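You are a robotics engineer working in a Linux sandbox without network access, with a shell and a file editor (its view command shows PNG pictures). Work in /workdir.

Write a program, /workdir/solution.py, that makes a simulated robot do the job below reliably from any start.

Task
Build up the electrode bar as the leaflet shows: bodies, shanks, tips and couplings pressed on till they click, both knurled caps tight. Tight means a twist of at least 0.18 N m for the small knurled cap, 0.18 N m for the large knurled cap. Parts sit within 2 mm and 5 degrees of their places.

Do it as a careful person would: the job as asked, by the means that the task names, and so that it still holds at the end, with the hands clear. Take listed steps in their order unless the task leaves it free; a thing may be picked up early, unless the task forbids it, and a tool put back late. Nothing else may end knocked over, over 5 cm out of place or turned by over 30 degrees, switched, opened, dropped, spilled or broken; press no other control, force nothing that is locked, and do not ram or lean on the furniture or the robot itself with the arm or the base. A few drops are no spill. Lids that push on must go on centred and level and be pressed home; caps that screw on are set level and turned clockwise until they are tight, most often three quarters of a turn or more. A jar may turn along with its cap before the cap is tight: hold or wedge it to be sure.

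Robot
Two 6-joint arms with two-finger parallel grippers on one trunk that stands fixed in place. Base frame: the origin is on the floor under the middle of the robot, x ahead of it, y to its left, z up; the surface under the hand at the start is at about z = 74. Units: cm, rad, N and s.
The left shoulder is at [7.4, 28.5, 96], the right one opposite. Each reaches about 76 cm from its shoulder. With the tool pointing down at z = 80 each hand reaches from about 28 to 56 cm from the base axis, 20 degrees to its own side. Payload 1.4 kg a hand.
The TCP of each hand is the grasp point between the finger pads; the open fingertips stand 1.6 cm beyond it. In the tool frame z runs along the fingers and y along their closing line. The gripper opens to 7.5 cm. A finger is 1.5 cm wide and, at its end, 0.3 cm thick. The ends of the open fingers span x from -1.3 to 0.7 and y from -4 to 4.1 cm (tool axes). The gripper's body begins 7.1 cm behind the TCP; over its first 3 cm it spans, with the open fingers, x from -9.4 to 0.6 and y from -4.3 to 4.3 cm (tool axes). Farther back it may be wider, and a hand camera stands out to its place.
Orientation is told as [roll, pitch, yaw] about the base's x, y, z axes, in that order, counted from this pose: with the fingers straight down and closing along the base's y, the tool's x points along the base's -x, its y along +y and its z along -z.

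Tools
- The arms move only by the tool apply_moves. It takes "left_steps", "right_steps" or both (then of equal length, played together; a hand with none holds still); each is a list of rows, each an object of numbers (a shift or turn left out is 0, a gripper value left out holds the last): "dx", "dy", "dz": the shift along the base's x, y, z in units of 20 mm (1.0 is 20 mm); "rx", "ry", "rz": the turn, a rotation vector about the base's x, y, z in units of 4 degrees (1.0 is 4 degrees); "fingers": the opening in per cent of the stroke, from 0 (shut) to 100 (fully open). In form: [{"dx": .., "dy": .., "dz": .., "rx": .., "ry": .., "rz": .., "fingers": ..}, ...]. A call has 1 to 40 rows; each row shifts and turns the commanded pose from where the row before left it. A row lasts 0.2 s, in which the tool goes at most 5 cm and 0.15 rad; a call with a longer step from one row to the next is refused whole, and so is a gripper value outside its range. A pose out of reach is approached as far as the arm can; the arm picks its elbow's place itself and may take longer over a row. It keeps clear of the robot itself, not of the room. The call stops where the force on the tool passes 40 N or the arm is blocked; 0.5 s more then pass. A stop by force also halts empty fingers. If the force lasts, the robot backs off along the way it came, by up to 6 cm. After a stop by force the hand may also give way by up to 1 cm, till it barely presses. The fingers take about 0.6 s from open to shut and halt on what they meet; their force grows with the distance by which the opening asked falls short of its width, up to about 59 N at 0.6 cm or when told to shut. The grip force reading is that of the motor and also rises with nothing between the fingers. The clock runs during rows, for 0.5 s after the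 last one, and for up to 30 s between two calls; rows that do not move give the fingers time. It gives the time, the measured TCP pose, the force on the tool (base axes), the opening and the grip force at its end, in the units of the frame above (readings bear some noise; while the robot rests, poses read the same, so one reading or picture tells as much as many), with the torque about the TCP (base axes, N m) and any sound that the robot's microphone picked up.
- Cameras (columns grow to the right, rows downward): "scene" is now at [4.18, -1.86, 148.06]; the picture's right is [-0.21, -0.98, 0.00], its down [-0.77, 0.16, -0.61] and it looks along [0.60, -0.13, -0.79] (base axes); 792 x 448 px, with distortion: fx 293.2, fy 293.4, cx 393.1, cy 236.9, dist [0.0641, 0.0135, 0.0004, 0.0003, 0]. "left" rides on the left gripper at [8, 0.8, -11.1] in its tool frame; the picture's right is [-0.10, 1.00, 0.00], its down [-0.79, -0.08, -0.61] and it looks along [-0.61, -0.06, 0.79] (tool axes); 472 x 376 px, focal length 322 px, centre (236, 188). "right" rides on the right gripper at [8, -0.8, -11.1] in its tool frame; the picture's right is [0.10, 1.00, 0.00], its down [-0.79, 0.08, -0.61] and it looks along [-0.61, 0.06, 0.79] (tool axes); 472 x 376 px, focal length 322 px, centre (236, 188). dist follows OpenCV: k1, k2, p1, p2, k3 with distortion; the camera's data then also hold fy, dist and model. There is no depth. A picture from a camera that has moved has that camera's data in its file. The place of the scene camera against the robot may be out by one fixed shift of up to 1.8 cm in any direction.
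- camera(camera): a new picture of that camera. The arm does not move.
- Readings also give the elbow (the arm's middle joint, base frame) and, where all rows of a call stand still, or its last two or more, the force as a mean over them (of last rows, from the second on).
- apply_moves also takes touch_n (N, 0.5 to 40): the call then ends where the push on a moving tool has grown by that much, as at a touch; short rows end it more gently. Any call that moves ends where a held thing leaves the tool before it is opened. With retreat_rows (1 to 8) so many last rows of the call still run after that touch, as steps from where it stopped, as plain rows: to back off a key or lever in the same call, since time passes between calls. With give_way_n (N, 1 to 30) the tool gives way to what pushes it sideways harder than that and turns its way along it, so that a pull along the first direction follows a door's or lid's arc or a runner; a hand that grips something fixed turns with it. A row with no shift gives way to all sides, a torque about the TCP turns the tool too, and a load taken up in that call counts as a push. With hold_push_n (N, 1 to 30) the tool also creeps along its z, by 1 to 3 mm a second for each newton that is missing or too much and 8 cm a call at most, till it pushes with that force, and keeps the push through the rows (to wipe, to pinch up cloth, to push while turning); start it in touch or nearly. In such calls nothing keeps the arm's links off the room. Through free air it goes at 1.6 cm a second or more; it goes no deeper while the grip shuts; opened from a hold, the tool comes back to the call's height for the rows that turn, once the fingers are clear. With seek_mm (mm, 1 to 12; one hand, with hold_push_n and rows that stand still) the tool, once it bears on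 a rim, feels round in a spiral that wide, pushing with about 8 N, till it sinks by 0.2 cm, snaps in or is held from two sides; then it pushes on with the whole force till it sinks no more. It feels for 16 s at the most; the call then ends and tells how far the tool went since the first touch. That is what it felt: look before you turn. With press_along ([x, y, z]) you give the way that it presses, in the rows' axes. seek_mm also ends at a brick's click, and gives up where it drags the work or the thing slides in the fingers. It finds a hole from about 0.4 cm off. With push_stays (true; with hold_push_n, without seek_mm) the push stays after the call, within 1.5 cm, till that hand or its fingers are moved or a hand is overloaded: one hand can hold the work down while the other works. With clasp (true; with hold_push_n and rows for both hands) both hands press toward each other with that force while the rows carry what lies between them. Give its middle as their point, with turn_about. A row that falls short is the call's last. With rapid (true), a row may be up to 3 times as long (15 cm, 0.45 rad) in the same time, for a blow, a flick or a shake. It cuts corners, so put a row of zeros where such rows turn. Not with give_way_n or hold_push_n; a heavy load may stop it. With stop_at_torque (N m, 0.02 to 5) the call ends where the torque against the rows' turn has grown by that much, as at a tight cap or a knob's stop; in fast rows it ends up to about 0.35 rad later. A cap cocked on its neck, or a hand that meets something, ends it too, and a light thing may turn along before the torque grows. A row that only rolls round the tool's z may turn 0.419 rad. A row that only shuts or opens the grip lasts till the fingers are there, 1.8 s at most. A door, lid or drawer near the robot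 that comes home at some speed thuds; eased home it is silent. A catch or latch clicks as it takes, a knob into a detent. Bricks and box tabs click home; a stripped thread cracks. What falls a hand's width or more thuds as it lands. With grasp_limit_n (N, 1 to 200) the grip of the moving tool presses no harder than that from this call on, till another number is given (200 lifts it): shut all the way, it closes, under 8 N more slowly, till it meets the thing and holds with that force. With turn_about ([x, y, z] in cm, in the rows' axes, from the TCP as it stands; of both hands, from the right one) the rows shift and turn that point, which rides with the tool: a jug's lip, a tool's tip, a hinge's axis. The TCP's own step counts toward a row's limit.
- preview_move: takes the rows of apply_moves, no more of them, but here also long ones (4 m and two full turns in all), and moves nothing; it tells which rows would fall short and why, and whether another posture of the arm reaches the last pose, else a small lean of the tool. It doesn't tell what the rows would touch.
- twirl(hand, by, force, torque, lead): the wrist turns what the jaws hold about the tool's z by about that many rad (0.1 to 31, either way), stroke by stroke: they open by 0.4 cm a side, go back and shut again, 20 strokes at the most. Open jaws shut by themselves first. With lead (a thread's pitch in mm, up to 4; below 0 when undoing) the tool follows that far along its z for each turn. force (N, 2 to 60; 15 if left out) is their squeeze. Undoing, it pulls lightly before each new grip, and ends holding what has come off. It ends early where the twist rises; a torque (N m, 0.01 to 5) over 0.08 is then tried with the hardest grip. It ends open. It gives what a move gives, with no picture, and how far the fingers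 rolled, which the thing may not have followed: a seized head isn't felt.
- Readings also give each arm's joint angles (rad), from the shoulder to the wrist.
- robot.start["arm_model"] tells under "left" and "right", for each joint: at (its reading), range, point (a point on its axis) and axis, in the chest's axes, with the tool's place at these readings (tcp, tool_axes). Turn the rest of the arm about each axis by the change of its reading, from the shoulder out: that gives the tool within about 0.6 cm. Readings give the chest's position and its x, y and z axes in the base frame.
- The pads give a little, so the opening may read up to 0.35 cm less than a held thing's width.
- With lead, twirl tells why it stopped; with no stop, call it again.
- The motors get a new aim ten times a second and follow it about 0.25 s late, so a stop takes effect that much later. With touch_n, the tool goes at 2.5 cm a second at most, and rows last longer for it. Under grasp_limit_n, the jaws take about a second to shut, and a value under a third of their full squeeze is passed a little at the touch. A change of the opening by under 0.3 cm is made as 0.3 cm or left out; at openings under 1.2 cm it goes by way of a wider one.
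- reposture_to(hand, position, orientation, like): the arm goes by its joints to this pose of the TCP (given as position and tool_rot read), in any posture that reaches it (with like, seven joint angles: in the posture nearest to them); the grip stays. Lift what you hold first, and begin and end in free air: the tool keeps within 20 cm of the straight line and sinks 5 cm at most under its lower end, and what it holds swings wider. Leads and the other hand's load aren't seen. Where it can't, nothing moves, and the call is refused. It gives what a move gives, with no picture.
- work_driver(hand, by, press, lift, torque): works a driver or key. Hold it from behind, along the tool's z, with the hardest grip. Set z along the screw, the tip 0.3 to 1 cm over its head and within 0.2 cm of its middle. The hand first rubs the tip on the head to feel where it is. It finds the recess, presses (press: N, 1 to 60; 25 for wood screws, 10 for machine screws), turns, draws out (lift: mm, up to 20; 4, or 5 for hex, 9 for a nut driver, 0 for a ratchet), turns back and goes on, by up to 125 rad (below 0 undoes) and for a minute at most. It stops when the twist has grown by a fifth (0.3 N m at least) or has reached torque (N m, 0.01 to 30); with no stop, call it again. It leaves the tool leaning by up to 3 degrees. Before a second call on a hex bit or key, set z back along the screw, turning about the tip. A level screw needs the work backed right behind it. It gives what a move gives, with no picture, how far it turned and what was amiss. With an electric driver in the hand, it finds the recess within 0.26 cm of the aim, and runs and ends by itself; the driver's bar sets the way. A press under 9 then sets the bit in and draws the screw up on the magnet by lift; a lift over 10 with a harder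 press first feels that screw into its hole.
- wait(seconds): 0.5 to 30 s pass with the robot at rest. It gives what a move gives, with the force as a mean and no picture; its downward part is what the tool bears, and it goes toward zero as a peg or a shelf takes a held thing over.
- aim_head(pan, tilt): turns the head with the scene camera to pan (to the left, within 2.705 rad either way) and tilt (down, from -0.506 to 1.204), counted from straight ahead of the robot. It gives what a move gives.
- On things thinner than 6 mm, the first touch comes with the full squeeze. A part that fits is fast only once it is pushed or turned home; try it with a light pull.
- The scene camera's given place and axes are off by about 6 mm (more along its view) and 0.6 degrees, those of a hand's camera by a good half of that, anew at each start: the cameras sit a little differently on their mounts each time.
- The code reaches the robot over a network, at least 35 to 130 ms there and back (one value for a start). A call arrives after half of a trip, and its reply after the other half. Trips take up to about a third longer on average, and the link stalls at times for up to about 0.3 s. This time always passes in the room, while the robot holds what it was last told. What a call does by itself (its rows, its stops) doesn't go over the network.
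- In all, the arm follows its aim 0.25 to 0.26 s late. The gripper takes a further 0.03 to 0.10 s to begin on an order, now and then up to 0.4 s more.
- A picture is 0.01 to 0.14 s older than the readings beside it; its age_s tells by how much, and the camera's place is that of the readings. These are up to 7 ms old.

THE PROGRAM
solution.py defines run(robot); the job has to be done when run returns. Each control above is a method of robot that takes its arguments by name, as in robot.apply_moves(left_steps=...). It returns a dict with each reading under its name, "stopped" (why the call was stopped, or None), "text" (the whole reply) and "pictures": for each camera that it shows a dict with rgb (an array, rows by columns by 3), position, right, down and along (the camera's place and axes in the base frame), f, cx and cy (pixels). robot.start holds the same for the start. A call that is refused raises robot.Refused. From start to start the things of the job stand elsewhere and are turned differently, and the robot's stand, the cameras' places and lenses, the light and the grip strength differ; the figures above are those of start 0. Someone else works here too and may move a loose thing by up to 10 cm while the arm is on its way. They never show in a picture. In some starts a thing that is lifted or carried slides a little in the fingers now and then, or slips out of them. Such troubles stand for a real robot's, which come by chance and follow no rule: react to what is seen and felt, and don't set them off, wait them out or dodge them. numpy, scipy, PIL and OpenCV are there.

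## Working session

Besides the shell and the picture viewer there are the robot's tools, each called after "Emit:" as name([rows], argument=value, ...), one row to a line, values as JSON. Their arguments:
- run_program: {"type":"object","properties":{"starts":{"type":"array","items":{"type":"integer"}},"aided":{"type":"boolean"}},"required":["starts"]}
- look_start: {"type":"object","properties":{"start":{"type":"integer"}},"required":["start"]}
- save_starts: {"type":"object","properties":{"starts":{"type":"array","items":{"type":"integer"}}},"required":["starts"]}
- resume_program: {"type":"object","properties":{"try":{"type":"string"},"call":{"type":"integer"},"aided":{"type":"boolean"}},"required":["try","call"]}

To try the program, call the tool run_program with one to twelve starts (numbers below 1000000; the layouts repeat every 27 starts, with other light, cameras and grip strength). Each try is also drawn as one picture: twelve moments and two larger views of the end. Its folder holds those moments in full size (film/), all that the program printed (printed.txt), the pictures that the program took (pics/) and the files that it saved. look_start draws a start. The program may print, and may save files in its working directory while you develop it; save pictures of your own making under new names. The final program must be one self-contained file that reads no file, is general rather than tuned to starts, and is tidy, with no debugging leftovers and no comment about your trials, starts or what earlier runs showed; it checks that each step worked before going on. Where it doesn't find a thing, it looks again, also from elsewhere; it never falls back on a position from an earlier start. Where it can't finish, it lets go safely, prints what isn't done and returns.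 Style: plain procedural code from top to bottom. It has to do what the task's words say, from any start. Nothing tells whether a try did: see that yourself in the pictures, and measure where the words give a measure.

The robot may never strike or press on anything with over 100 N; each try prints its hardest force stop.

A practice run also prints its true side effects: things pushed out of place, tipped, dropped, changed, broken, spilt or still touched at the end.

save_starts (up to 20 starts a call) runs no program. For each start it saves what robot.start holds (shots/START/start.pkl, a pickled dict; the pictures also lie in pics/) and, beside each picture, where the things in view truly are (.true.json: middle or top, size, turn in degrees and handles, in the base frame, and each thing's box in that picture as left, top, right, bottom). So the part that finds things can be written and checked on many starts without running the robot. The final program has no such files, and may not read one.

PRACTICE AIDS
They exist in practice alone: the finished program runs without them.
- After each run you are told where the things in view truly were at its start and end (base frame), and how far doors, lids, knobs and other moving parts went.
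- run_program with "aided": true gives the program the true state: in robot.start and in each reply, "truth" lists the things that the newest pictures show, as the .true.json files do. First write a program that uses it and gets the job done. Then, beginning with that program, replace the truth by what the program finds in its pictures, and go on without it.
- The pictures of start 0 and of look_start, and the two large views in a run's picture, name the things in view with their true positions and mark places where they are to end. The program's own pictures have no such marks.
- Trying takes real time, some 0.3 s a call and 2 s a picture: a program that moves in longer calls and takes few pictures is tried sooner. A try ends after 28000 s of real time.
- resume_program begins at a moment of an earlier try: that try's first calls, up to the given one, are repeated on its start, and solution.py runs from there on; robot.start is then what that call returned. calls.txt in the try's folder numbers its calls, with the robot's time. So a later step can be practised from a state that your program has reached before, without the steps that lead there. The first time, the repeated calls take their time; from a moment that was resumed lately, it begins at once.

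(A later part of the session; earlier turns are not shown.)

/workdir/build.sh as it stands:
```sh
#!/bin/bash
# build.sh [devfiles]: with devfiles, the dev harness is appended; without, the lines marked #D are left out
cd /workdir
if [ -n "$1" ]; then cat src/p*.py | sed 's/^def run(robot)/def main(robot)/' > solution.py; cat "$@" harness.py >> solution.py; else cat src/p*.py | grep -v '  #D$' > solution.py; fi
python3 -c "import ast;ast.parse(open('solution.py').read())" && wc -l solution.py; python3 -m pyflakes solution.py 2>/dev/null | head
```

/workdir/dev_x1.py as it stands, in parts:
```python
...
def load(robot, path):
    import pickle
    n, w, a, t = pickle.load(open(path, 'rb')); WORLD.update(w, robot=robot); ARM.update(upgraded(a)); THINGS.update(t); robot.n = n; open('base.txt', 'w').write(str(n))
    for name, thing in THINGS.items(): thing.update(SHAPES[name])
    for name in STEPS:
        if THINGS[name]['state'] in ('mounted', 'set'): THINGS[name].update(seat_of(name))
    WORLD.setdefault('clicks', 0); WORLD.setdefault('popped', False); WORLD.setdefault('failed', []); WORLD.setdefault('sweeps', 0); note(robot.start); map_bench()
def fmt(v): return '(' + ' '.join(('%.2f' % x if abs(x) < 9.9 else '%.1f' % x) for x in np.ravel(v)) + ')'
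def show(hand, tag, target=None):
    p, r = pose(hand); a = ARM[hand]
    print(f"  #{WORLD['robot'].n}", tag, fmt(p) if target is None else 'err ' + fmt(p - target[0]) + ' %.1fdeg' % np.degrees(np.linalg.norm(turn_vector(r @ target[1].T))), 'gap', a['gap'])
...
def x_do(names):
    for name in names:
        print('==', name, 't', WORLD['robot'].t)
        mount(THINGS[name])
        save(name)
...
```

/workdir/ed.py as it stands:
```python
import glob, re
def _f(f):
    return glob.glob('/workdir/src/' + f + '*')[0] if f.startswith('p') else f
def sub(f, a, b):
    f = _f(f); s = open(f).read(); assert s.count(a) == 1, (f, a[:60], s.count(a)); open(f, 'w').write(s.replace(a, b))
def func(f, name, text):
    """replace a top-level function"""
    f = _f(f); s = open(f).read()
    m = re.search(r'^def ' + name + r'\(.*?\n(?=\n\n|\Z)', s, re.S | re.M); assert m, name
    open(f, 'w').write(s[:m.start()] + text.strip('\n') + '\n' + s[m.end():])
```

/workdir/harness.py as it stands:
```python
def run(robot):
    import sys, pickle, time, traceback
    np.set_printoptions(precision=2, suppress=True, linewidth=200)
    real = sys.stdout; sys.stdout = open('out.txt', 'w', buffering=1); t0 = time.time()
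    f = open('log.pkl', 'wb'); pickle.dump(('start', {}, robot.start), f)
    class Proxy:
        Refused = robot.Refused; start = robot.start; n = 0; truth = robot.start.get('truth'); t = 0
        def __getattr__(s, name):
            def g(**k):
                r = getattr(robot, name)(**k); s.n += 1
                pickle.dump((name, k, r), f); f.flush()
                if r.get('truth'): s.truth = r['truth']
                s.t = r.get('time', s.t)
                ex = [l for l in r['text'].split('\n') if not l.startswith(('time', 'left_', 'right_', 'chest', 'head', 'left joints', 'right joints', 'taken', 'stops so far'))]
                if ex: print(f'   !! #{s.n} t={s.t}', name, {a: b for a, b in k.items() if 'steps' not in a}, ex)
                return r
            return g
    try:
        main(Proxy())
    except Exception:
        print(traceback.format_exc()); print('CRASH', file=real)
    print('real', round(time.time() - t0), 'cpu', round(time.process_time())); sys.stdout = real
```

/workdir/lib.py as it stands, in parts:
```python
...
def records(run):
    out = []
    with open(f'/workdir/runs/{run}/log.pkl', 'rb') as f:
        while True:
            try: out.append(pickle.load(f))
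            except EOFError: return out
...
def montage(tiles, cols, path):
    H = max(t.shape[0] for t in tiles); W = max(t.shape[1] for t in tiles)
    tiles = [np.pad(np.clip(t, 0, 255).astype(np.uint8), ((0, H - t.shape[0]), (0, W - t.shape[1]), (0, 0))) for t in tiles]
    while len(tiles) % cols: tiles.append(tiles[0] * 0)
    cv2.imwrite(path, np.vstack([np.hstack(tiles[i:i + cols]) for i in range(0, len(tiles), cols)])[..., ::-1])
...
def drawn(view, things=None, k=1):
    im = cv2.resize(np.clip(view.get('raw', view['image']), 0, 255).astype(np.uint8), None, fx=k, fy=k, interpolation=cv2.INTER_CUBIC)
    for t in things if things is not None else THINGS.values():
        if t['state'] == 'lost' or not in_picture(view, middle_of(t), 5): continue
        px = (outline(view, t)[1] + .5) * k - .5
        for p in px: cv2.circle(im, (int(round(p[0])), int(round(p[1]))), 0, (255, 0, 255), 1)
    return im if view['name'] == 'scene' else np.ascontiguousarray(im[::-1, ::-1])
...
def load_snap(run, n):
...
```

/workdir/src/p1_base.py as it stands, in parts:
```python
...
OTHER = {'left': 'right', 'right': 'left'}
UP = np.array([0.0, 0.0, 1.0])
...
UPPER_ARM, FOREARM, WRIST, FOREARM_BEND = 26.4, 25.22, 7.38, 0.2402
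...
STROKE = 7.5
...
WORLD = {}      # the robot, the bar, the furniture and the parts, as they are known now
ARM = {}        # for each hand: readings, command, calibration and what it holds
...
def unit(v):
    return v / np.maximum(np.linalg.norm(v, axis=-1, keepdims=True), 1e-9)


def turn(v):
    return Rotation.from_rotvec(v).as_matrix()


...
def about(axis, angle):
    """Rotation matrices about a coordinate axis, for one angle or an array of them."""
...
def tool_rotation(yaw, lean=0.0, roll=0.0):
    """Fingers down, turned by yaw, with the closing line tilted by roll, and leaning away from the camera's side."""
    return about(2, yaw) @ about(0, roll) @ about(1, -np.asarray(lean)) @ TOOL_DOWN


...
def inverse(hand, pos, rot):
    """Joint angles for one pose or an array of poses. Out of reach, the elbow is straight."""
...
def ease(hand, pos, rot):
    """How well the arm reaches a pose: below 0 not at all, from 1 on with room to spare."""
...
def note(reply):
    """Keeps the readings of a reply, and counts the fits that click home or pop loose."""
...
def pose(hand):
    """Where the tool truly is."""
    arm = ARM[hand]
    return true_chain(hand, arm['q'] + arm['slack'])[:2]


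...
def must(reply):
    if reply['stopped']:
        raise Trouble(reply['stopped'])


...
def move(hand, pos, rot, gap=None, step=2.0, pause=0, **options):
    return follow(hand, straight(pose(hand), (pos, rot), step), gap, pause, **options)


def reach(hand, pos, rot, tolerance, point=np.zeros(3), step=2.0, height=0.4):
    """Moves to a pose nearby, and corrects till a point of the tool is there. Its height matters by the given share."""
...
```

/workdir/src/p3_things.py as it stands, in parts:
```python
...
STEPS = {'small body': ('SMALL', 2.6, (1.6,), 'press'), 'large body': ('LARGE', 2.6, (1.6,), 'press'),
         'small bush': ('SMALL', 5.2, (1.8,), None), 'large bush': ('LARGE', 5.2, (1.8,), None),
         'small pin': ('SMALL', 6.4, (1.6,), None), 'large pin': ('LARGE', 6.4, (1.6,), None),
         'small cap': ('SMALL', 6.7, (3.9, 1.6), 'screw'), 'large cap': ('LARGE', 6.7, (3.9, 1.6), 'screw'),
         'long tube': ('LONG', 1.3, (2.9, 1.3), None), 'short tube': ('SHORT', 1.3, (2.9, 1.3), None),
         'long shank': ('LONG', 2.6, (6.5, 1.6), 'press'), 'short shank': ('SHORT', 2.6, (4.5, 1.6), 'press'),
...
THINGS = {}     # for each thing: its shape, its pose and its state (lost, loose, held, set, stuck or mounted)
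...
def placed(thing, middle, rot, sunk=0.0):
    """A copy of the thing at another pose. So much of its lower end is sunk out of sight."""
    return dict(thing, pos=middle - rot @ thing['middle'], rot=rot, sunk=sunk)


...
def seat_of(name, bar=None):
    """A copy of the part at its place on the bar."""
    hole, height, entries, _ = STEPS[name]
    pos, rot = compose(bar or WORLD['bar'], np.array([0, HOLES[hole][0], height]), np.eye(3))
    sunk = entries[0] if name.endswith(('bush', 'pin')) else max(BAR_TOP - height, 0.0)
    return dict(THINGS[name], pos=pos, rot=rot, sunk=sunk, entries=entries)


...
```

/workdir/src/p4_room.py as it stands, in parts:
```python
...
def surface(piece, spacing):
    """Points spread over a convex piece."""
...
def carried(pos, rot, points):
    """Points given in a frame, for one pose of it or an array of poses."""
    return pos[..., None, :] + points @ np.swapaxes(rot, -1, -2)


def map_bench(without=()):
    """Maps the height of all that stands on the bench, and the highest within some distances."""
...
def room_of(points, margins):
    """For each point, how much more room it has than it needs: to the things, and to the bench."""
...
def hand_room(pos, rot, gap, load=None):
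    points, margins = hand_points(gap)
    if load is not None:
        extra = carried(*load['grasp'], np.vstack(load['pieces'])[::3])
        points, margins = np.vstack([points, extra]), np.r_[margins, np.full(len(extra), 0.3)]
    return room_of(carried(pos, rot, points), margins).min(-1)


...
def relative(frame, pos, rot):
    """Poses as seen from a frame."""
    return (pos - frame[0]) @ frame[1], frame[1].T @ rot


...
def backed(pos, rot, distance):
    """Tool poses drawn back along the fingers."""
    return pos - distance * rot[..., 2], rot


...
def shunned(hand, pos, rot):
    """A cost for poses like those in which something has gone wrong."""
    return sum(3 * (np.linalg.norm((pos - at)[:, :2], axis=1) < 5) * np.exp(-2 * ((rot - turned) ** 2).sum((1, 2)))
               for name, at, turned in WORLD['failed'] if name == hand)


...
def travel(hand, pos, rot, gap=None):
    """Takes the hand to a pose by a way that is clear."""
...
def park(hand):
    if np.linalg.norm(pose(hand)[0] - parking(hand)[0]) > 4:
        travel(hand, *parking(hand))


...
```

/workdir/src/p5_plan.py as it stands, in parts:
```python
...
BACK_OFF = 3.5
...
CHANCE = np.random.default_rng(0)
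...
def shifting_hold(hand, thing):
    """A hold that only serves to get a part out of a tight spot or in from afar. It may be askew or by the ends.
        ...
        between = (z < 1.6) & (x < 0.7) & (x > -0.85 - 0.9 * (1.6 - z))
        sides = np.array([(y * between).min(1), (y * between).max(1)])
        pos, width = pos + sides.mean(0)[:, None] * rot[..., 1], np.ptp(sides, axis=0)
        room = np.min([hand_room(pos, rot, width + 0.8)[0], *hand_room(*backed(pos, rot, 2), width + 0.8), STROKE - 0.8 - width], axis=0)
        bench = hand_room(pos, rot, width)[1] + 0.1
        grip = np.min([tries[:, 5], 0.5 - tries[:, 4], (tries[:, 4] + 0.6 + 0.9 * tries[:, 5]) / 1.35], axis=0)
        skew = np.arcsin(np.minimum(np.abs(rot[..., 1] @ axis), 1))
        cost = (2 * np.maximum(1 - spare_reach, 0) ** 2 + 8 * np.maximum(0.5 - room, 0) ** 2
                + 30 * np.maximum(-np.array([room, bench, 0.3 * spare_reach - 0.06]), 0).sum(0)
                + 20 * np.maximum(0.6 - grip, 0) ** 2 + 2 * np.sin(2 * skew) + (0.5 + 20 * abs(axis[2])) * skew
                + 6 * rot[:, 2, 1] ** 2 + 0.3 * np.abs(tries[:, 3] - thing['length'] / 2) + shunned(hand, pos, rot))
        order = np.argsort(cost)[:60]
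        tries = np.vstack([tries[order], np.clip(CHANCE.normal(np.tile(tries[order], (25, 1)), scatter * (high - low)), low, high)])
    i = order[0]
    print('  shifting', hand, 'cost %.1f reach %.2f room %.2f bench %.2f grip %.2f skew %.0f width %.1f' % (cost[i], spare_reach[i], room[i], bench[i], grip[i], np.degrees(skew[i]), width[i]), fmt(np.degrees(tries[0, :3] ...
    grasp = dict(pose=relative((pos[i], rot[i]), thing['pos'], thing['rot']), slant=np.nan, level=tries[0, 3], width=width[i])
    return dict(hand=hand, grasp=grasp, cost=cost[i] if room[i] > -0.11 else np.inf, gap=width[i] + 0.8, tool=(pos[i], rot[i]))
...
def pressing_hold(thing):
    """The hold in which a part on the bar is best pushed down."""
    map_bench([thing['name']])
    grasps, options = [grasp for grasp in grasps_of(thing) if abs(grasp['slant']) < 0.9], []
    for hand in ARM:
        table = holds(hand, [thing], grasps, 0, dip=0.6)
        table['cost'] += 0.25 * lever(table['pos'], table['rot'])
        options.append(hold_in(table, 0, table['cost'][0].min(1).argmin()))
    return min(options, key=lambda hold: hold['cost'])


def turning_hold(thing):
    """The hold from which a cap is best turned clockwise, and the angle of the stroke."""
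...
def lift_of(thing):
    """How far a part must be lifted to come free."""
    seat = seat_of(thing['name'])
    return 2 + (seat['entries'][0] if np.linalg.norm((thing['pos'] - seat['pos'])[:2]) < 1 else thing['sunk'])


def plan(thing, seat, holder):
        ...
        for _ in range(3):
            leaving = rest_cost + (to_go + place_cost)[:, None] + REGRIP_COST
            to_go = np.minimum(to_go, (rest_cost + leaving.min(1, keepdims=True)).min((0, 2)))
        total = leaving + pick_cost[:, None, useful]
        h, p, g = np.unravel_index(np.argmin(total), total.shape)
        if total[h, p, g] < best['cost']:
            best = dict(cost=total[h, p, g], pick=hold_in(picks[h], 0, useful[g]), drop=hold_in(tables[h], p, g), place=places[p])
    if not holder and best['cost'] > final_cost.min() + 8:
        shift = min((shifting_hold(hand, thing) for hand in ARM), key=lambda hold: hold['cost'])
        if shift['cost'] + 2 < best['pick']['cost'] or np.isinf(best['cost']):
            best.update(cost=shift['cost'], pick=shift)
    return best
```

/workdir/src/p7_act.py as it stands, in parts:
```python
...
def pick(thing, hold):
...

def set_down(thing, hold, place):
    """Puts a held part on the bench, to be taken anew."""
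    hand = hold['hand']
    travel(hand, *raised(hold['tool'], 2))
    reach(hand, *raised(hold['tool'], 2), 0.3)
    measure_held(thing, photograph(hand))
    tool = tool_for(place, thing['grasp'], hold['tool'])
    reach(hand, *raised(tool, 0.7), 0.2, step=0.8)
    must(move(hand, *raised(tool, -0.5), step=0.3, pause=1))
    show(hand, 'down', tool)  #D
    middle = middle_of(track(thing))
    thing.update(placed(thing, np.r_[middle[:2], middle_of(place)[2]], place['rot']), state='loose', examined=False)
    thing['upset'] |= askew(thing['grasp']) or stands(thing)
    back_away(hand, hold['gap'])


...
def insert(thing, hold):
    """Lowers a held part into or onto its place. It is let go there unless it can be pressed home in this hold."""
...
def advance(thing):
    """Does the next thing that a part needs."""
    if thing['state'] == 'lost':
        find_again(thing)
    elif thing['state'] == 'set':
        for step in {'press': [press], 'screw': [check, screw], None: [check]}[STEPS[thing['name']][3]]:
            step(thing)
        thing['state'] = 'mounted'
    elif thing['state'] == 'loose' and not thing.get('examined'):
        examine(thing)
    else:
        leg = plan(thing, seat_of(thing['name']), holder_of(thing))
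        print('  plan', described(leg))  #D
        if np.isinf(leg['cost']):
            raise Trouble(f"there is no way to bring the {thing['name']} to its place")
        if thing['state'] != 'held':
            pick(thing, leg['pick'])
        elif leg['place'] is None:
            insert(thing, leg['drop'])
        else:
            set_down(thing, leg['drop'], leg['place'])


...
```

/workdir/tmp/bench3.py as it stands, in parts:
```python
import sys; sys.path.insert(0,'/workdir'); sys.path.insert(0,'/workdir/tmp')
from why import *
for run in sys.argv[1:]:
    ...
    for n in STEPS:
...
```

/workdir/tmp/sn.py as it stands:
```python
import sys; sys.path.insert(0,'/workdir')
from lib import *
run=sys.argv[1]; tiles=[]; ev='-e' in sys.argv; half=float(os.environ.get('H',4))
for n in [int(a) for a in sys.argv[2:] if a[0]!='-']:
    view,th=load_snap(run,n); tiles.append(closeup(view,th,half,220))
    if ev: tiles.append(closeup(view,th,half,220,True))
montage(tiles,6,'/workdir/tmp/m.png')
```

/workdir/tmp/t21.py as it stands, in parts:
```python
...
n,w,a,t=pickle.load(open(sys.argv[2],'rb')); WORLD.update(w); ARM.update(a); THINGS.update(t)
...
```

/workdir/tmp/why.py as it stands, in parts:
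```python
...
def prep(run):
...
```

```bash
cd /workdir && cat > tmp/jt.py <<'E'
import sys; sys.path.insert(0,'/workdir')
from lib import *
def trace(run,n0,n1):
    view,f=load_snap(run,n0); h=view['name']; R=records(run); cmd=ARM[h]['command']
    base=int(open(f'/workdir/runs/{run}/base.txt').read()) if os.path.exists(f'/workdir/runs/{run}/base.txt') else 0
    print('q',fmt(np.degrees(ARM[h]['q'])),'cmd-q',fmt(np.degrees(inverse(h,*cmd)-ARM[h]['q'])))
    for i in range(n0+1,n1+1):
        name,k,r=R[i-base]
        if name!='apply_moves': continue
        for row in k[h+'_steps']:
            cmd=(cmd[0]+2*np.array([row['dx'],row['dy'],row['dz']]),turn(np.radians(4*np.array([row['rx'],row['ry'],row['rz']])))@cmd[1])
        q0=ARM[h]['q']; note(r); q=ARM[h]['q']
        print(i,len(k[h+'_steps']),'t%.1f'%r['time'],'cmd-q',fmt(np.degrees(inverse(h,*cmd)-q)),'cmd-pos',fmt(cmd[0]-ARM[h]['read'][0]),'bend %.0f/%.0f'%(np.degrees(q[2]-FOREARM_BEND),np.degrees(inverse(h,*cmd)[2]-FOREARM_BEND)),fmt(pose(h)[0]), fmt(r[h+'_force']), fmt(np.degrees(r[h+'_joint angles'][2:4])), r['stopped'] or '')
trace(sys.argv[1],int(sys.argv[2]),int(sys.argv[3]))
E
python3 tmp/jt.py 035_start7 953 965; python3 - <<'E'
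from lib import *
R=records('035_start7'); print(R[958-944][2]['text'][:1500])
E
```

```text
q (0.00 69.4 53.0 12.0 92.1 -37.9) cmd-q (0.25 0.13 0.79 -0.71 0.39 0.02)
954 4 t1485.9 cmd-q (0.03 0.80 0.27 0.51 0.14 0.39) cmd-pos (-0.58 -0.02 -1.23) bend 24/24 (73.3 33.9 78.1) (2.80 0.00 1.80) (0.00 37.4) 
955 8 t1488.1 cmd-q (0.11 0.98 -0.88 1.35 -0.10 0.34) cmd-pos (-0.41 -0.18 -0.87) bend 26/25 (72.7 33.8 77.0) (-0.50 0.00 0.30) (0.00 39.4) 
956 5 t1489.7 cmd-q (0.09 0.07 -2.83 0.62 0.27 0.20) cmd-pos (0.83 -0.03 1.71) bend 5/2 (72.9 33.9 73.7) (4.50 0.20 -2.50) (0.00 17.4) 
957 20 t1494.3 cmd-q (0.19 4.01 -4.87 4.73 0.21 0.16) cmd-pos (-1.17 -0.18 -2.53) bend 6/1 (75.5 33.9 80.1) (-1.70 -0.20 1.60) (0.00 17.3) 
958 29 t1500.7 cmd-q (0.18 4.57 -6.79 6.58 0.28 0.19) cmd-pos (-1.41 -0.14 -2.25) bend 7/0 (74.6 33.9 76.9) (0.50 -0.70 1.30) (0.00 19.6) 
959 8 t1502.8 cmd-q (0.24 4.56 -7.35 7.34 0.54 0.35) cmd-pos (-1.46 -0.15 -2.03) bend 8/0 (74.6 33.9 76.7) (-4.70 0.40 3.90) (0.00 20.7) 
960 7 t1504.8 cmd-q (0.13 4.81 -8.05 7.52 0.45 0.28) cmd-pos (-1.35 -0.05 -1.88) bend 9/0 (74.5 33.9 76.6) (-1.70 -0.40 0.70) (0.00 20.9) 
961 6 t1506.6 cmd-q (0.12 4.78 -7.83 6.97 0.31 0.22) cmd-pos (-1.23 -0.07 -1.86) bend 8/0 (74.4 33.9 76.5) (-3.00 -0.30 1.40) (0.00 21.8) 
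962 1 t1509.2 cmd-q (0.21 3.15 -5.40 3.07 0.26 0.20) cmd-pos (-0.24 -0.18 -0.67) bend 6/0 (73.5 33.9 75.3) (3.20 0.00 -2.10) (0.00 16.7) 
963 2 t1510.2 cmd-q (-0.02 0.02 -0.12 0.29 -0.01 0.01) cmd-pos (-0.06 0.02 -0.01) bend 6/6 (73.6 33.9 75.3) (2.00 -0.30 -0.70) (0.00 16.3) 
964 1 t1511.2 cmd-q (0.02 2.72 -4.26 4.12 -0.06 0.02) cmd-pos (-0.75 -0.04 -1.24) bend 10/6 (74.2 33.9 76.6) (-4.10 0.20 1.50) (0.00 22.4) 
965 4 t1512.6 cmd-q (-0.03 1.30 0.89 5.01 0.47 0.26) cmd-pos (-2.35 0.16 -3.52) bend 38/39 (73.8 33.7 82.8) (5.70 0.30 1.20) (0.00 52.0) 
time: 1500.7
left_position: [74.88, 33.6, 75.82]
left_tool_rot: [0.618, -0.602, -0.837]
left_force: [0.5, -0.7, 1.3]
left_moment: [-0.02, 0.09, 0.05]
left_finger_gap: 3.6
left_grasp_force: 0.1
left_joint angles: [-0.003, 1.552, 0.0, 0.342, 0.417, 1.613, -0.663]
left_elbow: [34.4, 30.1, 96.51]
right_position: [20.85, -48.82, 99.64]
right_tool_rot: [0.007, -0.04, -0.616]
right_force: [0.4, 0.3, 0.0]
right_moment: [0.01, -0.02, 0.03]
right_finger_gap: 4.65
right_grasp_force: 0.1
right_joint angles: [-0.869, 0.005, 0.0, 1.749, 1.351, 1.553, -0.253]
right_elbow: [7.39, -31.61, 122.4]
left joints allow a turn about the tool's z of: [1.396, 0.0]
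chest position: [0.0, -0.01, 96.0]
chest axes: [[1.0, 0.0, 0.0], [0.0, 1.0, 0.0], [0.0, 0.0, 1.0]]
head pan, tilt: [-0.099, 0.979]
stops so far: 1, the hardest at 40 N
```

```bash
cd /workdir && python3 - <<'E'
from ed import *
sub('p5', "0.3 * spare_reach - 0.06]", "spare_reach - 0.35]")
E
cat > tmp/l7.py <<'E'
import sys; sys.path.insert(0,'/workdir'); sys.path.insert(0,'/workdir/tmp')
from why import *
prep('033_start7'); n='short shank'; t=THINGS[n]
for m in STEPS:
    if m==n: break
    THINGS[m].update(seat_of(m),state='mounted')
H=THINGS['black holder']; h0=H['pos'].copy()
def case(x,y,yaw,dh=0):
    t.update(placed(t,np.array([x,y,75.07]),about(2,np.radians(yaw))@about(1,np.pi/2))); H['pos']=h0+[dh,0,0]
    map_bench([n]); print((x,y,yaw,dh),end=''); shifting_hold('left',t)
case(74.2,35.9,-91)
for x in (73,72,71.3): case(x,35.9,-91)
for y in (29,32,40,44): case(74.2,y,-91)
for yaw in (-70,-50,-30,-110,-130): case(74.2,35.9,yaw)
for yaw in (-70,-50,-110,-130): case(73.2,35.9,yaw)
for dh in (-2,-4): case(74.2,35.9,-91,dh)
E
python3 tmp/l7.py | cut -c1-170
```

```text
(74.2, 35.9, -91, 0)  shifting left cost 16.2 reach 0.36 room -0.10 bench 0.53 grip 0.12 skew 46 width 2.4 (-31.7 41.0 33.0) (5.25 0.38 0.26)
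(73, 35.9, -91, 0)  shifting left cost 12.6 reach 0.33 room -0.05 bench 0.66 grip 0.17 skew 63 width 3.5 (-17.4 44.3 21.7) (5.24 0.30 0.17)
(72, 35.9, -91, 0)  shifting left cost 12.9 reach 0.35 room -0.10 bench 0.83 grip 0.14 skew 83 width 5.6 (-3.91 46.3 5.94) (5.07 0.35 0.14)
(71.3, 35.9, -91, 0)  shifting left cost 24.3 reach 0.65 room -0.38 bench 0.77 grip 0.15 skew 75 width 4.1 (8.88 48.4 10.9) (5.04 0.35 0.15)
(74.2, 29, -91, 0)  shifting left cost 5.4 reach 0.39 room 0.06 bench 0.23 grip 0.45 skew 72 width 5.1 (13.6 52.9 -10.6) (0.54 0.05 0.63)
(74.2, 32, -91, 0)  shifting left cost 7.0 reach 0.45 room 0.40 bench 0.04 grip 0.42 skew 35 width 2.5 (-40.4 33.9 42.6) (5.22 0.08 0.54)
(74.2, 40, -91, 0)  shifting left cost 7.3 reach 0.42 room 0.28 bench 0.02 grip 0.35 skew 20 width 2.2 (60.7 31.6 -43.8) (0.52 -0.02 0.35)
(74.2, 44, -91, 0)  shifting left cost 5.6 reach 0.36 room 0.69 bench -0.01 grip 0.45 skew 5 width 1.9 (82.1 29.7 -45.8) (0.72 0.03 0.45)
(74.2, 35.9, -70, 0)  shifting left cost 18.5 reach 0.35 room -0.17 bench 0.61 grip 0.10 skew 25 width 2.1 (-41.4 50.2 26.7) (5.15 0.39 0.10)
(74.2, 35.9, -50, 0)  shifting left cost 28.6 reach 0.35 room -0.45 bench 0.38 grip 0.13 skew 13 width 2.3 (-35.3 44.2 27.2) (2.45 0.37 0.14)
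(74.2, 35.9, -30, 0)  shifting left cost 28.5 reach 0.37 room -0.48 bench 0.28 grip 0.16 skew 2 width 2.1 (-27.8 43.6 27.9) (2.47 0.17 0.16)
(74.2, 35.9, -110, 0)  shifting left cost 11.9 reach 0.37 room -0.04 bench 0.70 grip 0.15 skew 67 width 4.0 (-26.7 44.9 21.9) (5.26 0.32 0.15)
(74.2, 35.9, -130, 0)  shifting left cost 16.4 reach 0.35 room -0.16 bench 0.06 grip 0.10 skew 28 width 2.3 (21.9 55.4 7.41) (4.56 0.40 0.25)
(73.2, 35.9, -70, 0)  shifting left cost 17.1 reach 0.30 room -0.11 bench 0.42 grip 0.17 skew 33 width 2.2 (-29.5 40.6 32.7) (5.25 0.33 0.27)
(73.2, 35.9, -50, 0)  shifting left cost 24.8 reach 0.25 room -0.30 bench 0.35 grip 0.19 skew 3 width 1.9 (-46.2 35.5 37.1) (5.17 0.26 0.19)
(73.2, 35.9, -110, 0)  shifting left cost 17.6 reach 0.18 room -0.08 bench 0.73 grip 0.20 skew 72 width 4.1 (-5.70 45.6 11.6) (5.26 0.29 0.20)
(73.2, 35.9, -130, 0)  shifting left cost 23.9 reach 0.30 room -0.34 bench 0.49 grip 0.28 skew 41 width 2.5 (7.40 47.2 15.1) (5.13 0.21 0.28)
(74.2, 35.9, -91, -2)  shifting left cost 8.0 reach 0.37 room 0.04 bench 0.29 grip 0.29 skew 2 width 1.4 (-93.6 1.85 42.7) (5.07 0.20 0.29)
(74.2, 35.9, -91, -4)  shifting left cost 6.1 reach 0.41 room 0.30 bench 0.11 grip 0.45 skew 39 width 2.6 (-42.9 41.6 31.7) (5.18 0.05 0.50)
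```

```bash
cd /workdir && python3 - <<'E'
from ed import *
func('p5','shifting_hold','''def skin_of(thing):
    return carried(thing['pos'], thing['rot'], np.vstack([surface(piece, 0.3) for piece in thing['pieces']]))


def rate_grips(thing, pos, rot, _):
    """For tool poses round a part: the cost of shutting the fingers there, the spare room, the centred place and the width."""
    x, y, z = np.moveaxis((skin_of(thing) - pos[:, None]) @ rot, -1, 0)
    between = (z < 1.6) & (x < 0.7) & (x > -0.85 - 0.9 * (1.6 - z))
    sides = np.array([(y * between).min(1), (y * between).max(1)])
    pos, width = pos + sides.mean(0)[:, None] * rot[..., 1], np.ptp(sides, axis=0)
    room = np.min([hand_room(pos, rot, width + 0.8)[0], *hand_room(*backed(pos, rot, 2), width + 0.8), STROKE - 0.8 - width], axis=0)
    skew = np.arcsin(np.minimum(np.abs(rot[..., 1] @ thing['rot'][:, 2]), 1))
    cost = 2 * np.sin(2 * skew) + (0.5 + 20 * abs(thing['rot'][2, 2])) * skew + 6 * rot[:, 2, 1] ** 2
    return cost + 30 * np.maximum(-0.1 - hand_room(pos, rot, width)[1], 0), room, pos, width


def rate_pushes(thing, pos, rot, shift):
    """The same for shut fingers that go along a part's axis. They should be square to it, and not lead with their slanted backs."""
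    room = np.min([hand_room(pos + share * shift, rot, 0.0) for share in np.linspace(0, 1, 4)], axis=(0, 1))
    ahead = unit(shift) @ rot
    return 8 * ahead[:, 2] ** 2 + 2 * np.maximum(-ahead[:, 0], 0), room, pos, np.zeros(len(pos))


def bred(hand, thing, levels, shift, rate):
    """The best hold that comes of random ones, from which the hand can go on by a shift.

    Each is the tool's yaw, lean and roll, a point of the part's axis between two levels, and that point's place on the pads.
    """
    low, high = np.array([(-4, -0.6, -0.8, levels[0], -1.0, 0.1), (4, 1.15, 0.8, levels[1], 0.4, 1.2)])
    tries = CHANCE.uniform(low, high, (60000, 6))
    for scatter in (0.06, 0.04, 0.03, 0.02, 0.01, 0):
        rot = tool_rotation(*tries[:, :3].T)
        pos = thing['pos'] + tries[:, 3:4] * thing['rot'][:, 2] - tries[:, 4:5] * rot[..., 0] - (1.6 - tries[:, 5:]) * rot[..., 2]
        spare_reach = np.minimum(ease(hand, pos, rot), ease(hand, pos + shift, rot))
        kept = np.flatnonzero(spare_reach > -0.3)[:2500]
        if not len(kept):
            return dict(cost=np.inf)
        tries, rot, spare_reach = tries[kept], rot[kept], spare_reach[kept]
        cost, room, pos, width = rate(thing, pos[kept], rot, shift)
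        depth = np.min([tries[:, 5], 0.5 - tries[:, 4], (tries[:, 4] + 0.6 + 0.9 * tries[:, 5]) / 1.35], axis=0)
        cost += 2 * np.maximum(1 - spare_reach, 0) ** 2 + 30 * np.maximum(0.35 - spare_reach, 0) + 20 * np.maximum(0.6 - depth, 0) ** 2
        cost += 8 * np.maximum(0.5 - room, 0) ** 2 + 30 * np.maximum(-room, 0)
        cost += 0.3 * np.abs(tries[:, 3] - np.mean(levels)) + shunned(hand, pos, rot)
        order = np.argsort(cost)[:60]
        tries = np.vstack([tries[order], np.clip(CHANCE.normal(np.tile(tries[order], (25, 1)), scatter * (high - low)), low, high)])
    i = order[0]
    print('  bred', rate.__name__, hand, 'cost %.1f reach %.2f room %.2f depth %.2f width %.1f' % (cost[i], spare_reach[i], room[i], depth[i], width[i]), fmt(np.degrees(tries[0, :3])), fmt(tries[0, 3:]))  #D
    grasp = dict(pose=relative((pos[i], rot[i]), thing['pos'], thing['rot']), slant=np.nan, level=tries[0, 3], width=width[i])
    possible = room[i] > -0.11 and spare_reach[i] > 0.15
    return dict(hand=hand, grasp=grasp, cost=cost[i] if possible else np.inf, gap=width[i] + 0.8, tool=(pos[i], rot[i]))


def cheapest(options):
    return min(options, key=lambda option: option['cost'])


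def rough_hold(thing):
    """A hold that only serves to get a part out of a tight spot or in from afar. It may be askew or by the ends."""
    lowest = max(thing['sunk'], 1.7 * ('pin' in thing['name'] and thing['rot'][2, 2] > 0.8)) + 0.5
    return cheapest(bred(hand, thing, (lowest, thing['length'] - 0.3), lift_of(thing) * UP, rate_grips) for hand in ARM)


def sliding_hold(thing, distance):
    """Where the shut fingers stand to slide a lying part along its axis. The cost is mostly that of taking it afterwards."""
    along = np.sign(distance) * thing['rot'][:, 2]
    if min(room_of(skin_of(thing) + step * along, 0.0)[0].min() for step in np.arange(1, abs(distance) + 1)) < 0:
        return dict(cost=np.inf)
    behind, shift = -2.0 if distance > 0 else thing['length'] + 2, (abs(distance) + 1.5) * along
    hold = cheapest(bred(hand, thing, (behind, behind), shift, rate_pushes) for hand in ARM)
    return dict(hold, shift=shift, cost=1 + hold['cost'] / 2 + rough_hold(dict(thing, pos=thing['pos'] + abs(distance) * along))['cost'])
''')
sub('p5','''        shift = min((shifting_hold(hand, thing) for hand in ARM), key=lambda hold: hold['cost'])
        if shift['cost'] + 2 < best['pick']['cost'] or np.isinf(best['cost']):
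            best.update(cost=shift['cost'], pick=shift)
''','''        rough = rough_hold(thing)
        if rough['cost'] > 9 and abs(thing['rot'][2, 2]) < 0.3:
            rough = cheapest([rough, sliding_hold(thing, 6), sliding_hold(thing, -6)])
        if rough['cost'] + 2 < best['pick']['cost'] or np.isinf(best['cost']):
            best.update(cost=rough['cost'], pick=rough)
''')
sub('p5','''    return min(options, key=lambda hold: hold['cost'])


def turning''','''    return cheapest(options)


def turning''')
sub('p7','''def set_down(''','''def slide(thing, hold):
    """Pushes a lying part along the bench with the shut fingers."""
    hand, (pos, rot) = hold['hand'], hold['tool']
    park(OTHER[hand])
    map_bench()
    travel(hand, *backed(pos, rot, BACK_OFF), 0.0)
    reach(hand, pos, rot, 0.2, step=0.5, height=1.0)
    show(hand, 'behind', (pos, rot))  #D
    thing.update(pos=thing['pos'] + hold['shift'] - 1.5 * unit(hold['shift']), examined=False)
    must(move(hand, pos + hold['shift'], rot, step=0.3, pause=2))
    show(hand, 'slid', (pos + hold['shift'], rot))  #D
    must(move(hand, *backed(pos + hold['shift'] - unit(hold['shift']), rot, 1.0), step=0.5))
    must(move(hand, *backed(*pose(hand), BACK_OFF), step=1.0))


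def set_down(''')
sub('p7','''        if thing['state'] != 'held':
            pick(thing, leg['pick'])
''','''        if 'shift' in leg['pick']:
            slide(thing, leg['pick'])
        elif thing['state'] != 'held':
            pick(thing, leg['pick'])
''')
E
python3 tmp/bench3.py 033_start7 033_start9 2>&1 | cut -c1-200
```

```text
033_start7 bar (53.0 4.10)
  bred rate_grips left cost 18.5 reach 0.25 room -0.10 depth 0.18 width 2.5 (-40.9 40.0 32.8) (5.14 0.30 0.18)
  bred rate_pushes left cost 15.0 reach 0.28 room -0.07 depth 0.10 width 0.0 (-90.8 1.99 45.8) (-2.00 0.19 0.10)
  bred rate_grips left cost 3.7 reach 0.41 room 0.36 depth 0.41 width 5.7 (5.51 55.3 3.93) (5.07 0.09 0.42)
  bred rate_pushes left cost 6.5 reach 0.34 room -0.00 depth 0.19 width 0.0 (-97.6 0.53 44.8) (7.56 0.20 0.19)
  bred rate_grips left cost 8.8 reach 0.40 room 0.26 depth 0.21 width 2.3 (65.0 32.1 -45.8) (1.71 0.22 0.21)
     short shank (74.7 35.9 75.1) 12.2 l snan l-2.0 c12.2 yaw-92 -> l s0 l4.5 cinf yaw-1 
     18 s
033_start9 bar (53.0 4.23)
  bred rate_grips left cost 1.6 reach 0.59 room 0.56 depth 0.52 width 2.2 (-69.5 51.7 20.1) (3.40 -0.02 0.54)
  bred rate_grips right cost 3.6 reach 0.71 room 1.18 depth 0.56 width 1.6 (-72.7 0.18 42.0) (0.59 -0.09 0.56)
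     short shank (67.8 2.16 75.1) 1.6 l snan l3.4 c1.6 yaw-93 -> l s0 l4.5 cinf yaw0 
  bred rate_grips left cost 1.2 reach 0.44 room 0.40 depth 0.48 width 2.0 (-77.3 51.6 -0.22) (1.98 -0.34 0.48)
  bred rate_grips right cost 8.2 reach 0.40 room 0.10 depth 0.30 width 2.0 (-45.8 1.22 35.9) (4.33 -0.06 0.30)
     red coupling (61.9 7.17 75.0) 1.2 l snan l2.0 c1.2 yaw-77 -> l s138 l3.0 c1.3 yaw-90 (45.0 -18.0 75.0)
     16 s
```

```bash
cd /workdir && cat > dev_m.py <<'E'
def main(robot):
    load(robot, '/workdir/runs/033_start7/state_long_shank.pkl')
    limit(robot, 130)
    x_do(['short shank'])
E
cat >> dev_x1.py <<'E'
class Enough(Exception): pass
def limit(robot, calls):
    last, old = robot.n + calls, note
    def counted(reply):
        if WORLD['robot'].n > last: raise Enough()
        return old(reply)
    globals()['note'] = counted
E
python3 - <<'E'
from ed import *
sub('harness.py','''    except Exception:
''','''    except (Enough, Trouble) as e:
        print('ENDED', repr(e))
    except Exception:
''')
E
./build.sh dev_x1.py dev_m.py
```

```text
2292 solution.py
```

Emit:
resume_program(try="033_start7", call=944, aided=true)

```text
start 7: the program ran to its end; ended at 1682 s after 131 calls; force stops 0; side effects: el shank short is still touched; picture: runs/036_start7/film.png
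truly, at the start (base frame, cm): small insulating bush middle [58.4, -17.8, 75.4], turned 75.0 degrees; small ceramic pin middle [54.3, -30.4, 77.1], turned 95.0 degrees; large insulating bush middle [47.2, -26.6, 75.4], turned 92.0 degrees; large ceramic pin middle [64.8, 7.5, 76.1], turned -39.0 degrees; long copper shank middle [42.9, 41.1, 75.1], turned 103.0 degrees; domed welding tip middle [46.9, 30.4, 75.1], turned 24.0 degrees; short copper shank middle [74.2, 35.9, 75.1], turned -1.0 degrees; domed welding tip middle [37.7, 9.2, 75.1], turned -7.0 degrees; small electrode body middle [53.5, -22.4, 75.3], turned 1.0 degrees; small knurled cap middle [39.8, 14.3, 75.4], turned 36.0 degrees; large electrode body middle [59.0, 6.6, 75.7], turned -77.0 degrees; large knurled cap middle [39.6, 1.4, 75.4], turned -134.0 degrees; blue water coupling middle [39.2, 25.6, 75.0], turned -140.0 degrees; red water coupling middle [45.8, 17.4, 75.0], turned -118.0 degrees; white stem holder middle [60.2, -28.1, 75.3], turned -72.0 degrees; black shank holder middle [61.2, 36.0, 75.4], turned -102.0 degrees
truly, at the end (base frame, cm): short water tube middle [52.8, -5.2, 78.2], turned -104.0 degrees; large ceramic pin middle [53.0, 0.8, 82.5], turned -21.0 degrees; long copper shank middle [53.0, 13.2, 80.4], turned 87.0 degrees; domed welding tip middle [46.9, 30.4, 75.1], turned 24.0 degrees; short copper shank middle [52.7, -5.2, 81.6], turned 114.0 degrees; domed welding tip middle [37.7, 9.2, 75.1], turned -7.0 degrees; small electrode body middle [53.0, 7.2, 78.8], turned 150.0 degrees; small knurled cap middle [53.0, 7.2, 81.7], turned -15.0 degrees; large electrode body middle [53.0, 0.8, 78.8], turned 16.0 degrees; large knurled cap middle [53.0, 0.8, 81.7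], turned 162.0 degrees; blue water coupling middle [39.2, 25.6, 75.0], turned -140.0 degrees; red water coupling middle [45.8, 17.4, 75.0], turned -118.0 degrees; white stem holder middle [60.2, -28.1, 75.3], turned -72.0 degrees; leaflet middle [79.8, 3.7, 87.3], turned -95.0 degrees; black shank holder middle [60.9, 36.2, 75.4], turned -103.0 degrees
```

```bash
cd /workdir && cut -c1-200 runs/036_start7/out.txt | grep -v "peck\|press" | head -44
```

```text
== short shank t 0
  resync l (0.28 -0.79 0.53 -1.20 0.21 0.40) (0.28 -0.83 0.62 -1.25 0.20 0.40) bend 33 948
  examine (74.2 35.9 75.1) fit 0.89 seen 0.58 lead 0.17 T[0.02 0.01 -0.04 t90/90] #951
  bred rate_grips left cost 15.2 reach 0.33 room -0.12 depth 0.27 width 2.8 (-28.4 41.7 31.5) (5.26 0.16 0.27)
  bred rate_pushes left cost 9.3 reach 0.34 room -0.02 depth 0.12 width 0.0 (60.1 37.1 -37.2) (-2.00 0.36 0.12)
  bred rate_grips left cost 3.4 reach 0.46 room 0.39 depth 0.38 width 5.7 (4.45 54.3 5.04) (3.74 0.12 0.53)
  bred rate_pushes left cost 6.6 reach 0.32 room 0.01 depth 0.22 width 0.0 (-89.2 -0.64 44.1) (7.56 0.10 0.22)
  bred rate_grips left cost 7.1 reach 0.38 room 0.49 depth 0.29 width 2.2 (69.8 29.9 -44.3) (1.27 0.21 0.29)
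  plan 9.0 l snan l-2.0 c9.0 yaw85 -> l s0 l4.5 cinf yaw-1 
  resync l (-0.52 0.50 -0.75 0.96 -1.23 -0.32) (-0.51 0.42 -0.63 0.84 -1.20 -0.26) bend 45 953
  #957 behind err (0.03 -0.15 -0.07) 0.6deg gap 0.0
  #958 slid err (-0.04 0.37 0.02) 0.6deg gap 0.0
  resync l (0.07 -0.60 1.73 -1.46 0.12 -0.15) (0.07 -0.64 1.82 -1.50 0.12 -0.15) bend 32 962
  examine (74.0 29.9 75.1) fit 0.15 seen 0.94 lead 0.00 T[-0.79 -2.39 -0.02 t90/90] #965
  examine (75.0 32.3 75.1) fit 0.87 seen 0.70 lead 0.33 T[0.16 0.01 -0.03 t90/90] #968
  bred rate_grips left cost 6.8 reach 0.37 room 0.10 depth 0.20 width 5.6 (13.4 55.4 -0.85) (1.11 0.30 0.21)
  plan 6.8 l snan l1.1 c6.8 yaw15 -> l s0 l4.5 cinf yaw-1 
  resync l (0.07 2.29 -2.28 0.85 0.13 0.29) (0.07 1.67 -1.37 0.74 0.17 0.31) bend 44 971
  take 0.00 0.00 (0.00 0.00 0.00)  #976
  TROUBLE the short shank isn't between the fingers 976
  resync l (0.14 -0.51 -1.22 1.57 -0.01 0.12) (-0.03 -0.66 -1.08 1.46 -0.07 0.10) bend 44 982
  examine (74.8 32.4 75.1) fit 0.93 seen 1.00 lead 0.31 T[-0.04 0.08 -0.03 t90/90] #985
  bred rate_grips left cost 9.5 reach 0.37 room 0.10 depth 0.30 width 2.1 (-43.4 33.9 45.8) (5.26 0.20 0.56)
  bred rate_pushes left cost 9.9 reach 0.34 room -0.03 depth 0.10 width 0.0 (-104.9 -1.04 45.6) (7.56 0.26 0.10)
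  bred rate_grips left cost 7.2 reach 0.35 room 0.40 depth 0.44 width 2.7 (44.0 34.3 -41.9) (0.50 0.03 0.44)
  plan 9.5 l snan l5.3 c9.5 yaw-69 -> l s0 l4.5 cinf yaw-1 
  take 1.00 0.96 (0.33 -0.06 -0.26) T[0.29 0.02 -0.29 t90/90] #989
  #993 over err (-0.08 -0.13 0.40) 0.1deg gap 2.9
  #994 down err (-0.07 -0.13 0.31) 0.6deg gap 2.9
  #995 shut 2.14 err (0.08 -0.13 0.36) 0.1deg gap 0.0
  TROUBLE the fingers didn't close on the short shank 998
  resync l (-0.16 -1.14 3.37 -2.28 -0.24 -0.14) (-0.16 -1.14 3.37 -2.28 -0.24 -0.14) bend 34 1004
  examine (75.9 32.9 75.1) fit 0.91 seen 1.00 lead 0.30 T[-0.05 0.10 -0.03 t90/90] #1007
  bred rate_grips left cost 13.3 reach 0.20 room 0.01 depth 0.43 width 5.7 (17.4 55.1 -9.49) (0.69 0.07 0.50)
  bred rate_pushes left cost 34.3 reach -0.11 room -0.25 depth 0.10 width 0.0 (30.1 54.1 -27.8) (7.56 0.38 0.10)
  bred rate_grips left cost 6.8 reach 0.40 room 0.32 depth 0.44 width 3.3 (44.2 37.4 -36.2) (0.50 -0.08 0.44)
  plan 13.3 l snan l0.7 c13.3 yaw31 -> l s0 l4.5 cinf yaw-1 
  take 0.00 0.00 (0.00 0.00 0.00)  #1011
  TROUBLE the short shank isn't between the fingers 1011
  examine (75.9 32.9 75.1) fit 0.94 seen 1.00 lead 0.33 T[-0.04 0.07 -0.03 t90/90] #1017
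  bred rate_grips left cost 13.0 reach 0.37 room 0.00 depth 0.25 width 5.1 (21.7 55.3 -14.5) (0.52 0.25 0.46)
  bred rate_pushes left cost 36.2 reach -0.16 room -0.25 depth 0.10 width 0.0 (30.2 54.1 -27.7) (7.56 0.40 0.14)
  bred rate_grips left cost 6.8 reach 0.48 room 0.33 depth 0.41 width 2.9 (45.6 36.9 -37.6) (0.50 0.09 0.42)
  plan 13.0 l snan l0.5 c13.0 yaw42 -> l s0 l4.5 cinf yaw-1 
```

```bash
cd /workdir && cut -c1-200 runs/036_start7/out.txt | grep -v "peck\|press" | tail -n +45 | head -30; python3 tmp/sn.py 036_start7 976 989 1011; python3 - <<'E'
from lib import *
tiles=[]
for n in (976,989,1011):
    v,t=load_snap('036_start7',n); tiles.append(drawn(v,[THINGS['short shank']]))
montage(tiles,3,'tmp/m.png')
E
```

```text
  resync l (-0.12 0.48 -1.51 0.58 -0.01 -0.22) (-0.11 0.43 -1.59 0.66 -0.05 -0.19) bend 43 1020
  take 0.82 0.69 (0.01 -0.04 -0.48) T[-0.03 0.03 -0.51 t90/90] #1024
  #1031 over err (0.15 0.05 0.59) 0.2deg gap 5.84
  #1032 down err (0.14 0.07 0.43) 0.6deg gap 5.84
  #1033 shut 5.09 err (0.44 0.02 0.77) 1.7deg gap 4.76
  held 0.00 (0.00 0.00 0.00) 0.0deg T[0.47 -0.13 -0.47 t90/86] #1035
  plan 5.8 l sinf l0.0 c7.7 yaw41 -> l sinf l0.0 c1.3 yaw-37 (45.0 24.0 75.1)
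  held 0.47 (0.09 -0.01 -0.13) 0.1deg T[-0.18 1.18 -0.39 t90/87] #1038
  #1040 down err (0.09 0.08 -0.32) 0.6deg gap 4.62
  resync l (0.58 -0.14 0.27 -0.35 0.61 0.92) (0.49 -0.15 0.21 -0.28 0.59 0.83) bend 97 1046
  examine (45.3 23.4 75.1) fit 0.98 seen 1.00 lead 0.30 T[0.08 0.43 -0.03 t90/90] #1049
  plan 1.7 r s-40 l3.7 c1.3 yaw35 -> r s-40 l3.7 c0.5 yaw-81 
  resync l (-0.90 0.54 -0.45 0.10 0.03 -1.38) (-0.90 0.51 -0.42 0.10 0.03 -1.38) bend 87 1051
  resync r (-0.01 -0.38 -0.48 0.61 0.29 0.95) (-0.01 -0.38 -0.44 0.57 0.29 0.94) bend 61 1055
  take 0.96 0.92 (0.01 -0.11 0.35) T[0.10 0.32 0.32 t93/90] #1058
  #1062 shut 2.14 err (-0.06 -0.02 0.04) 0.2deg gap 2.06
  held 0.89 (0.13 0.01 -0.12) 1.9deg T[-0.08 0.26 0.42 t90/89] #1064
  plan 0.4 r sinf l0.0 c0.9 yaw34 -> r sinf l0.0 c0.4 yaw-81 
  resync r (0.22 -1.12 2.71 -1.87 -0.15 -0.24) (0.23 -1.07 2.67 -1.88 -0.15 -0.23) bend 40 1066
  seat (-0.02 0.08 0.14) (0.16 -0.09)
  held 0.95 (-0.01 0.01 0.12) 0.6deg T[-0.02 0.13 0.12 t1/1] #1070
ENDED Enough()
real 198 cpu 33
```

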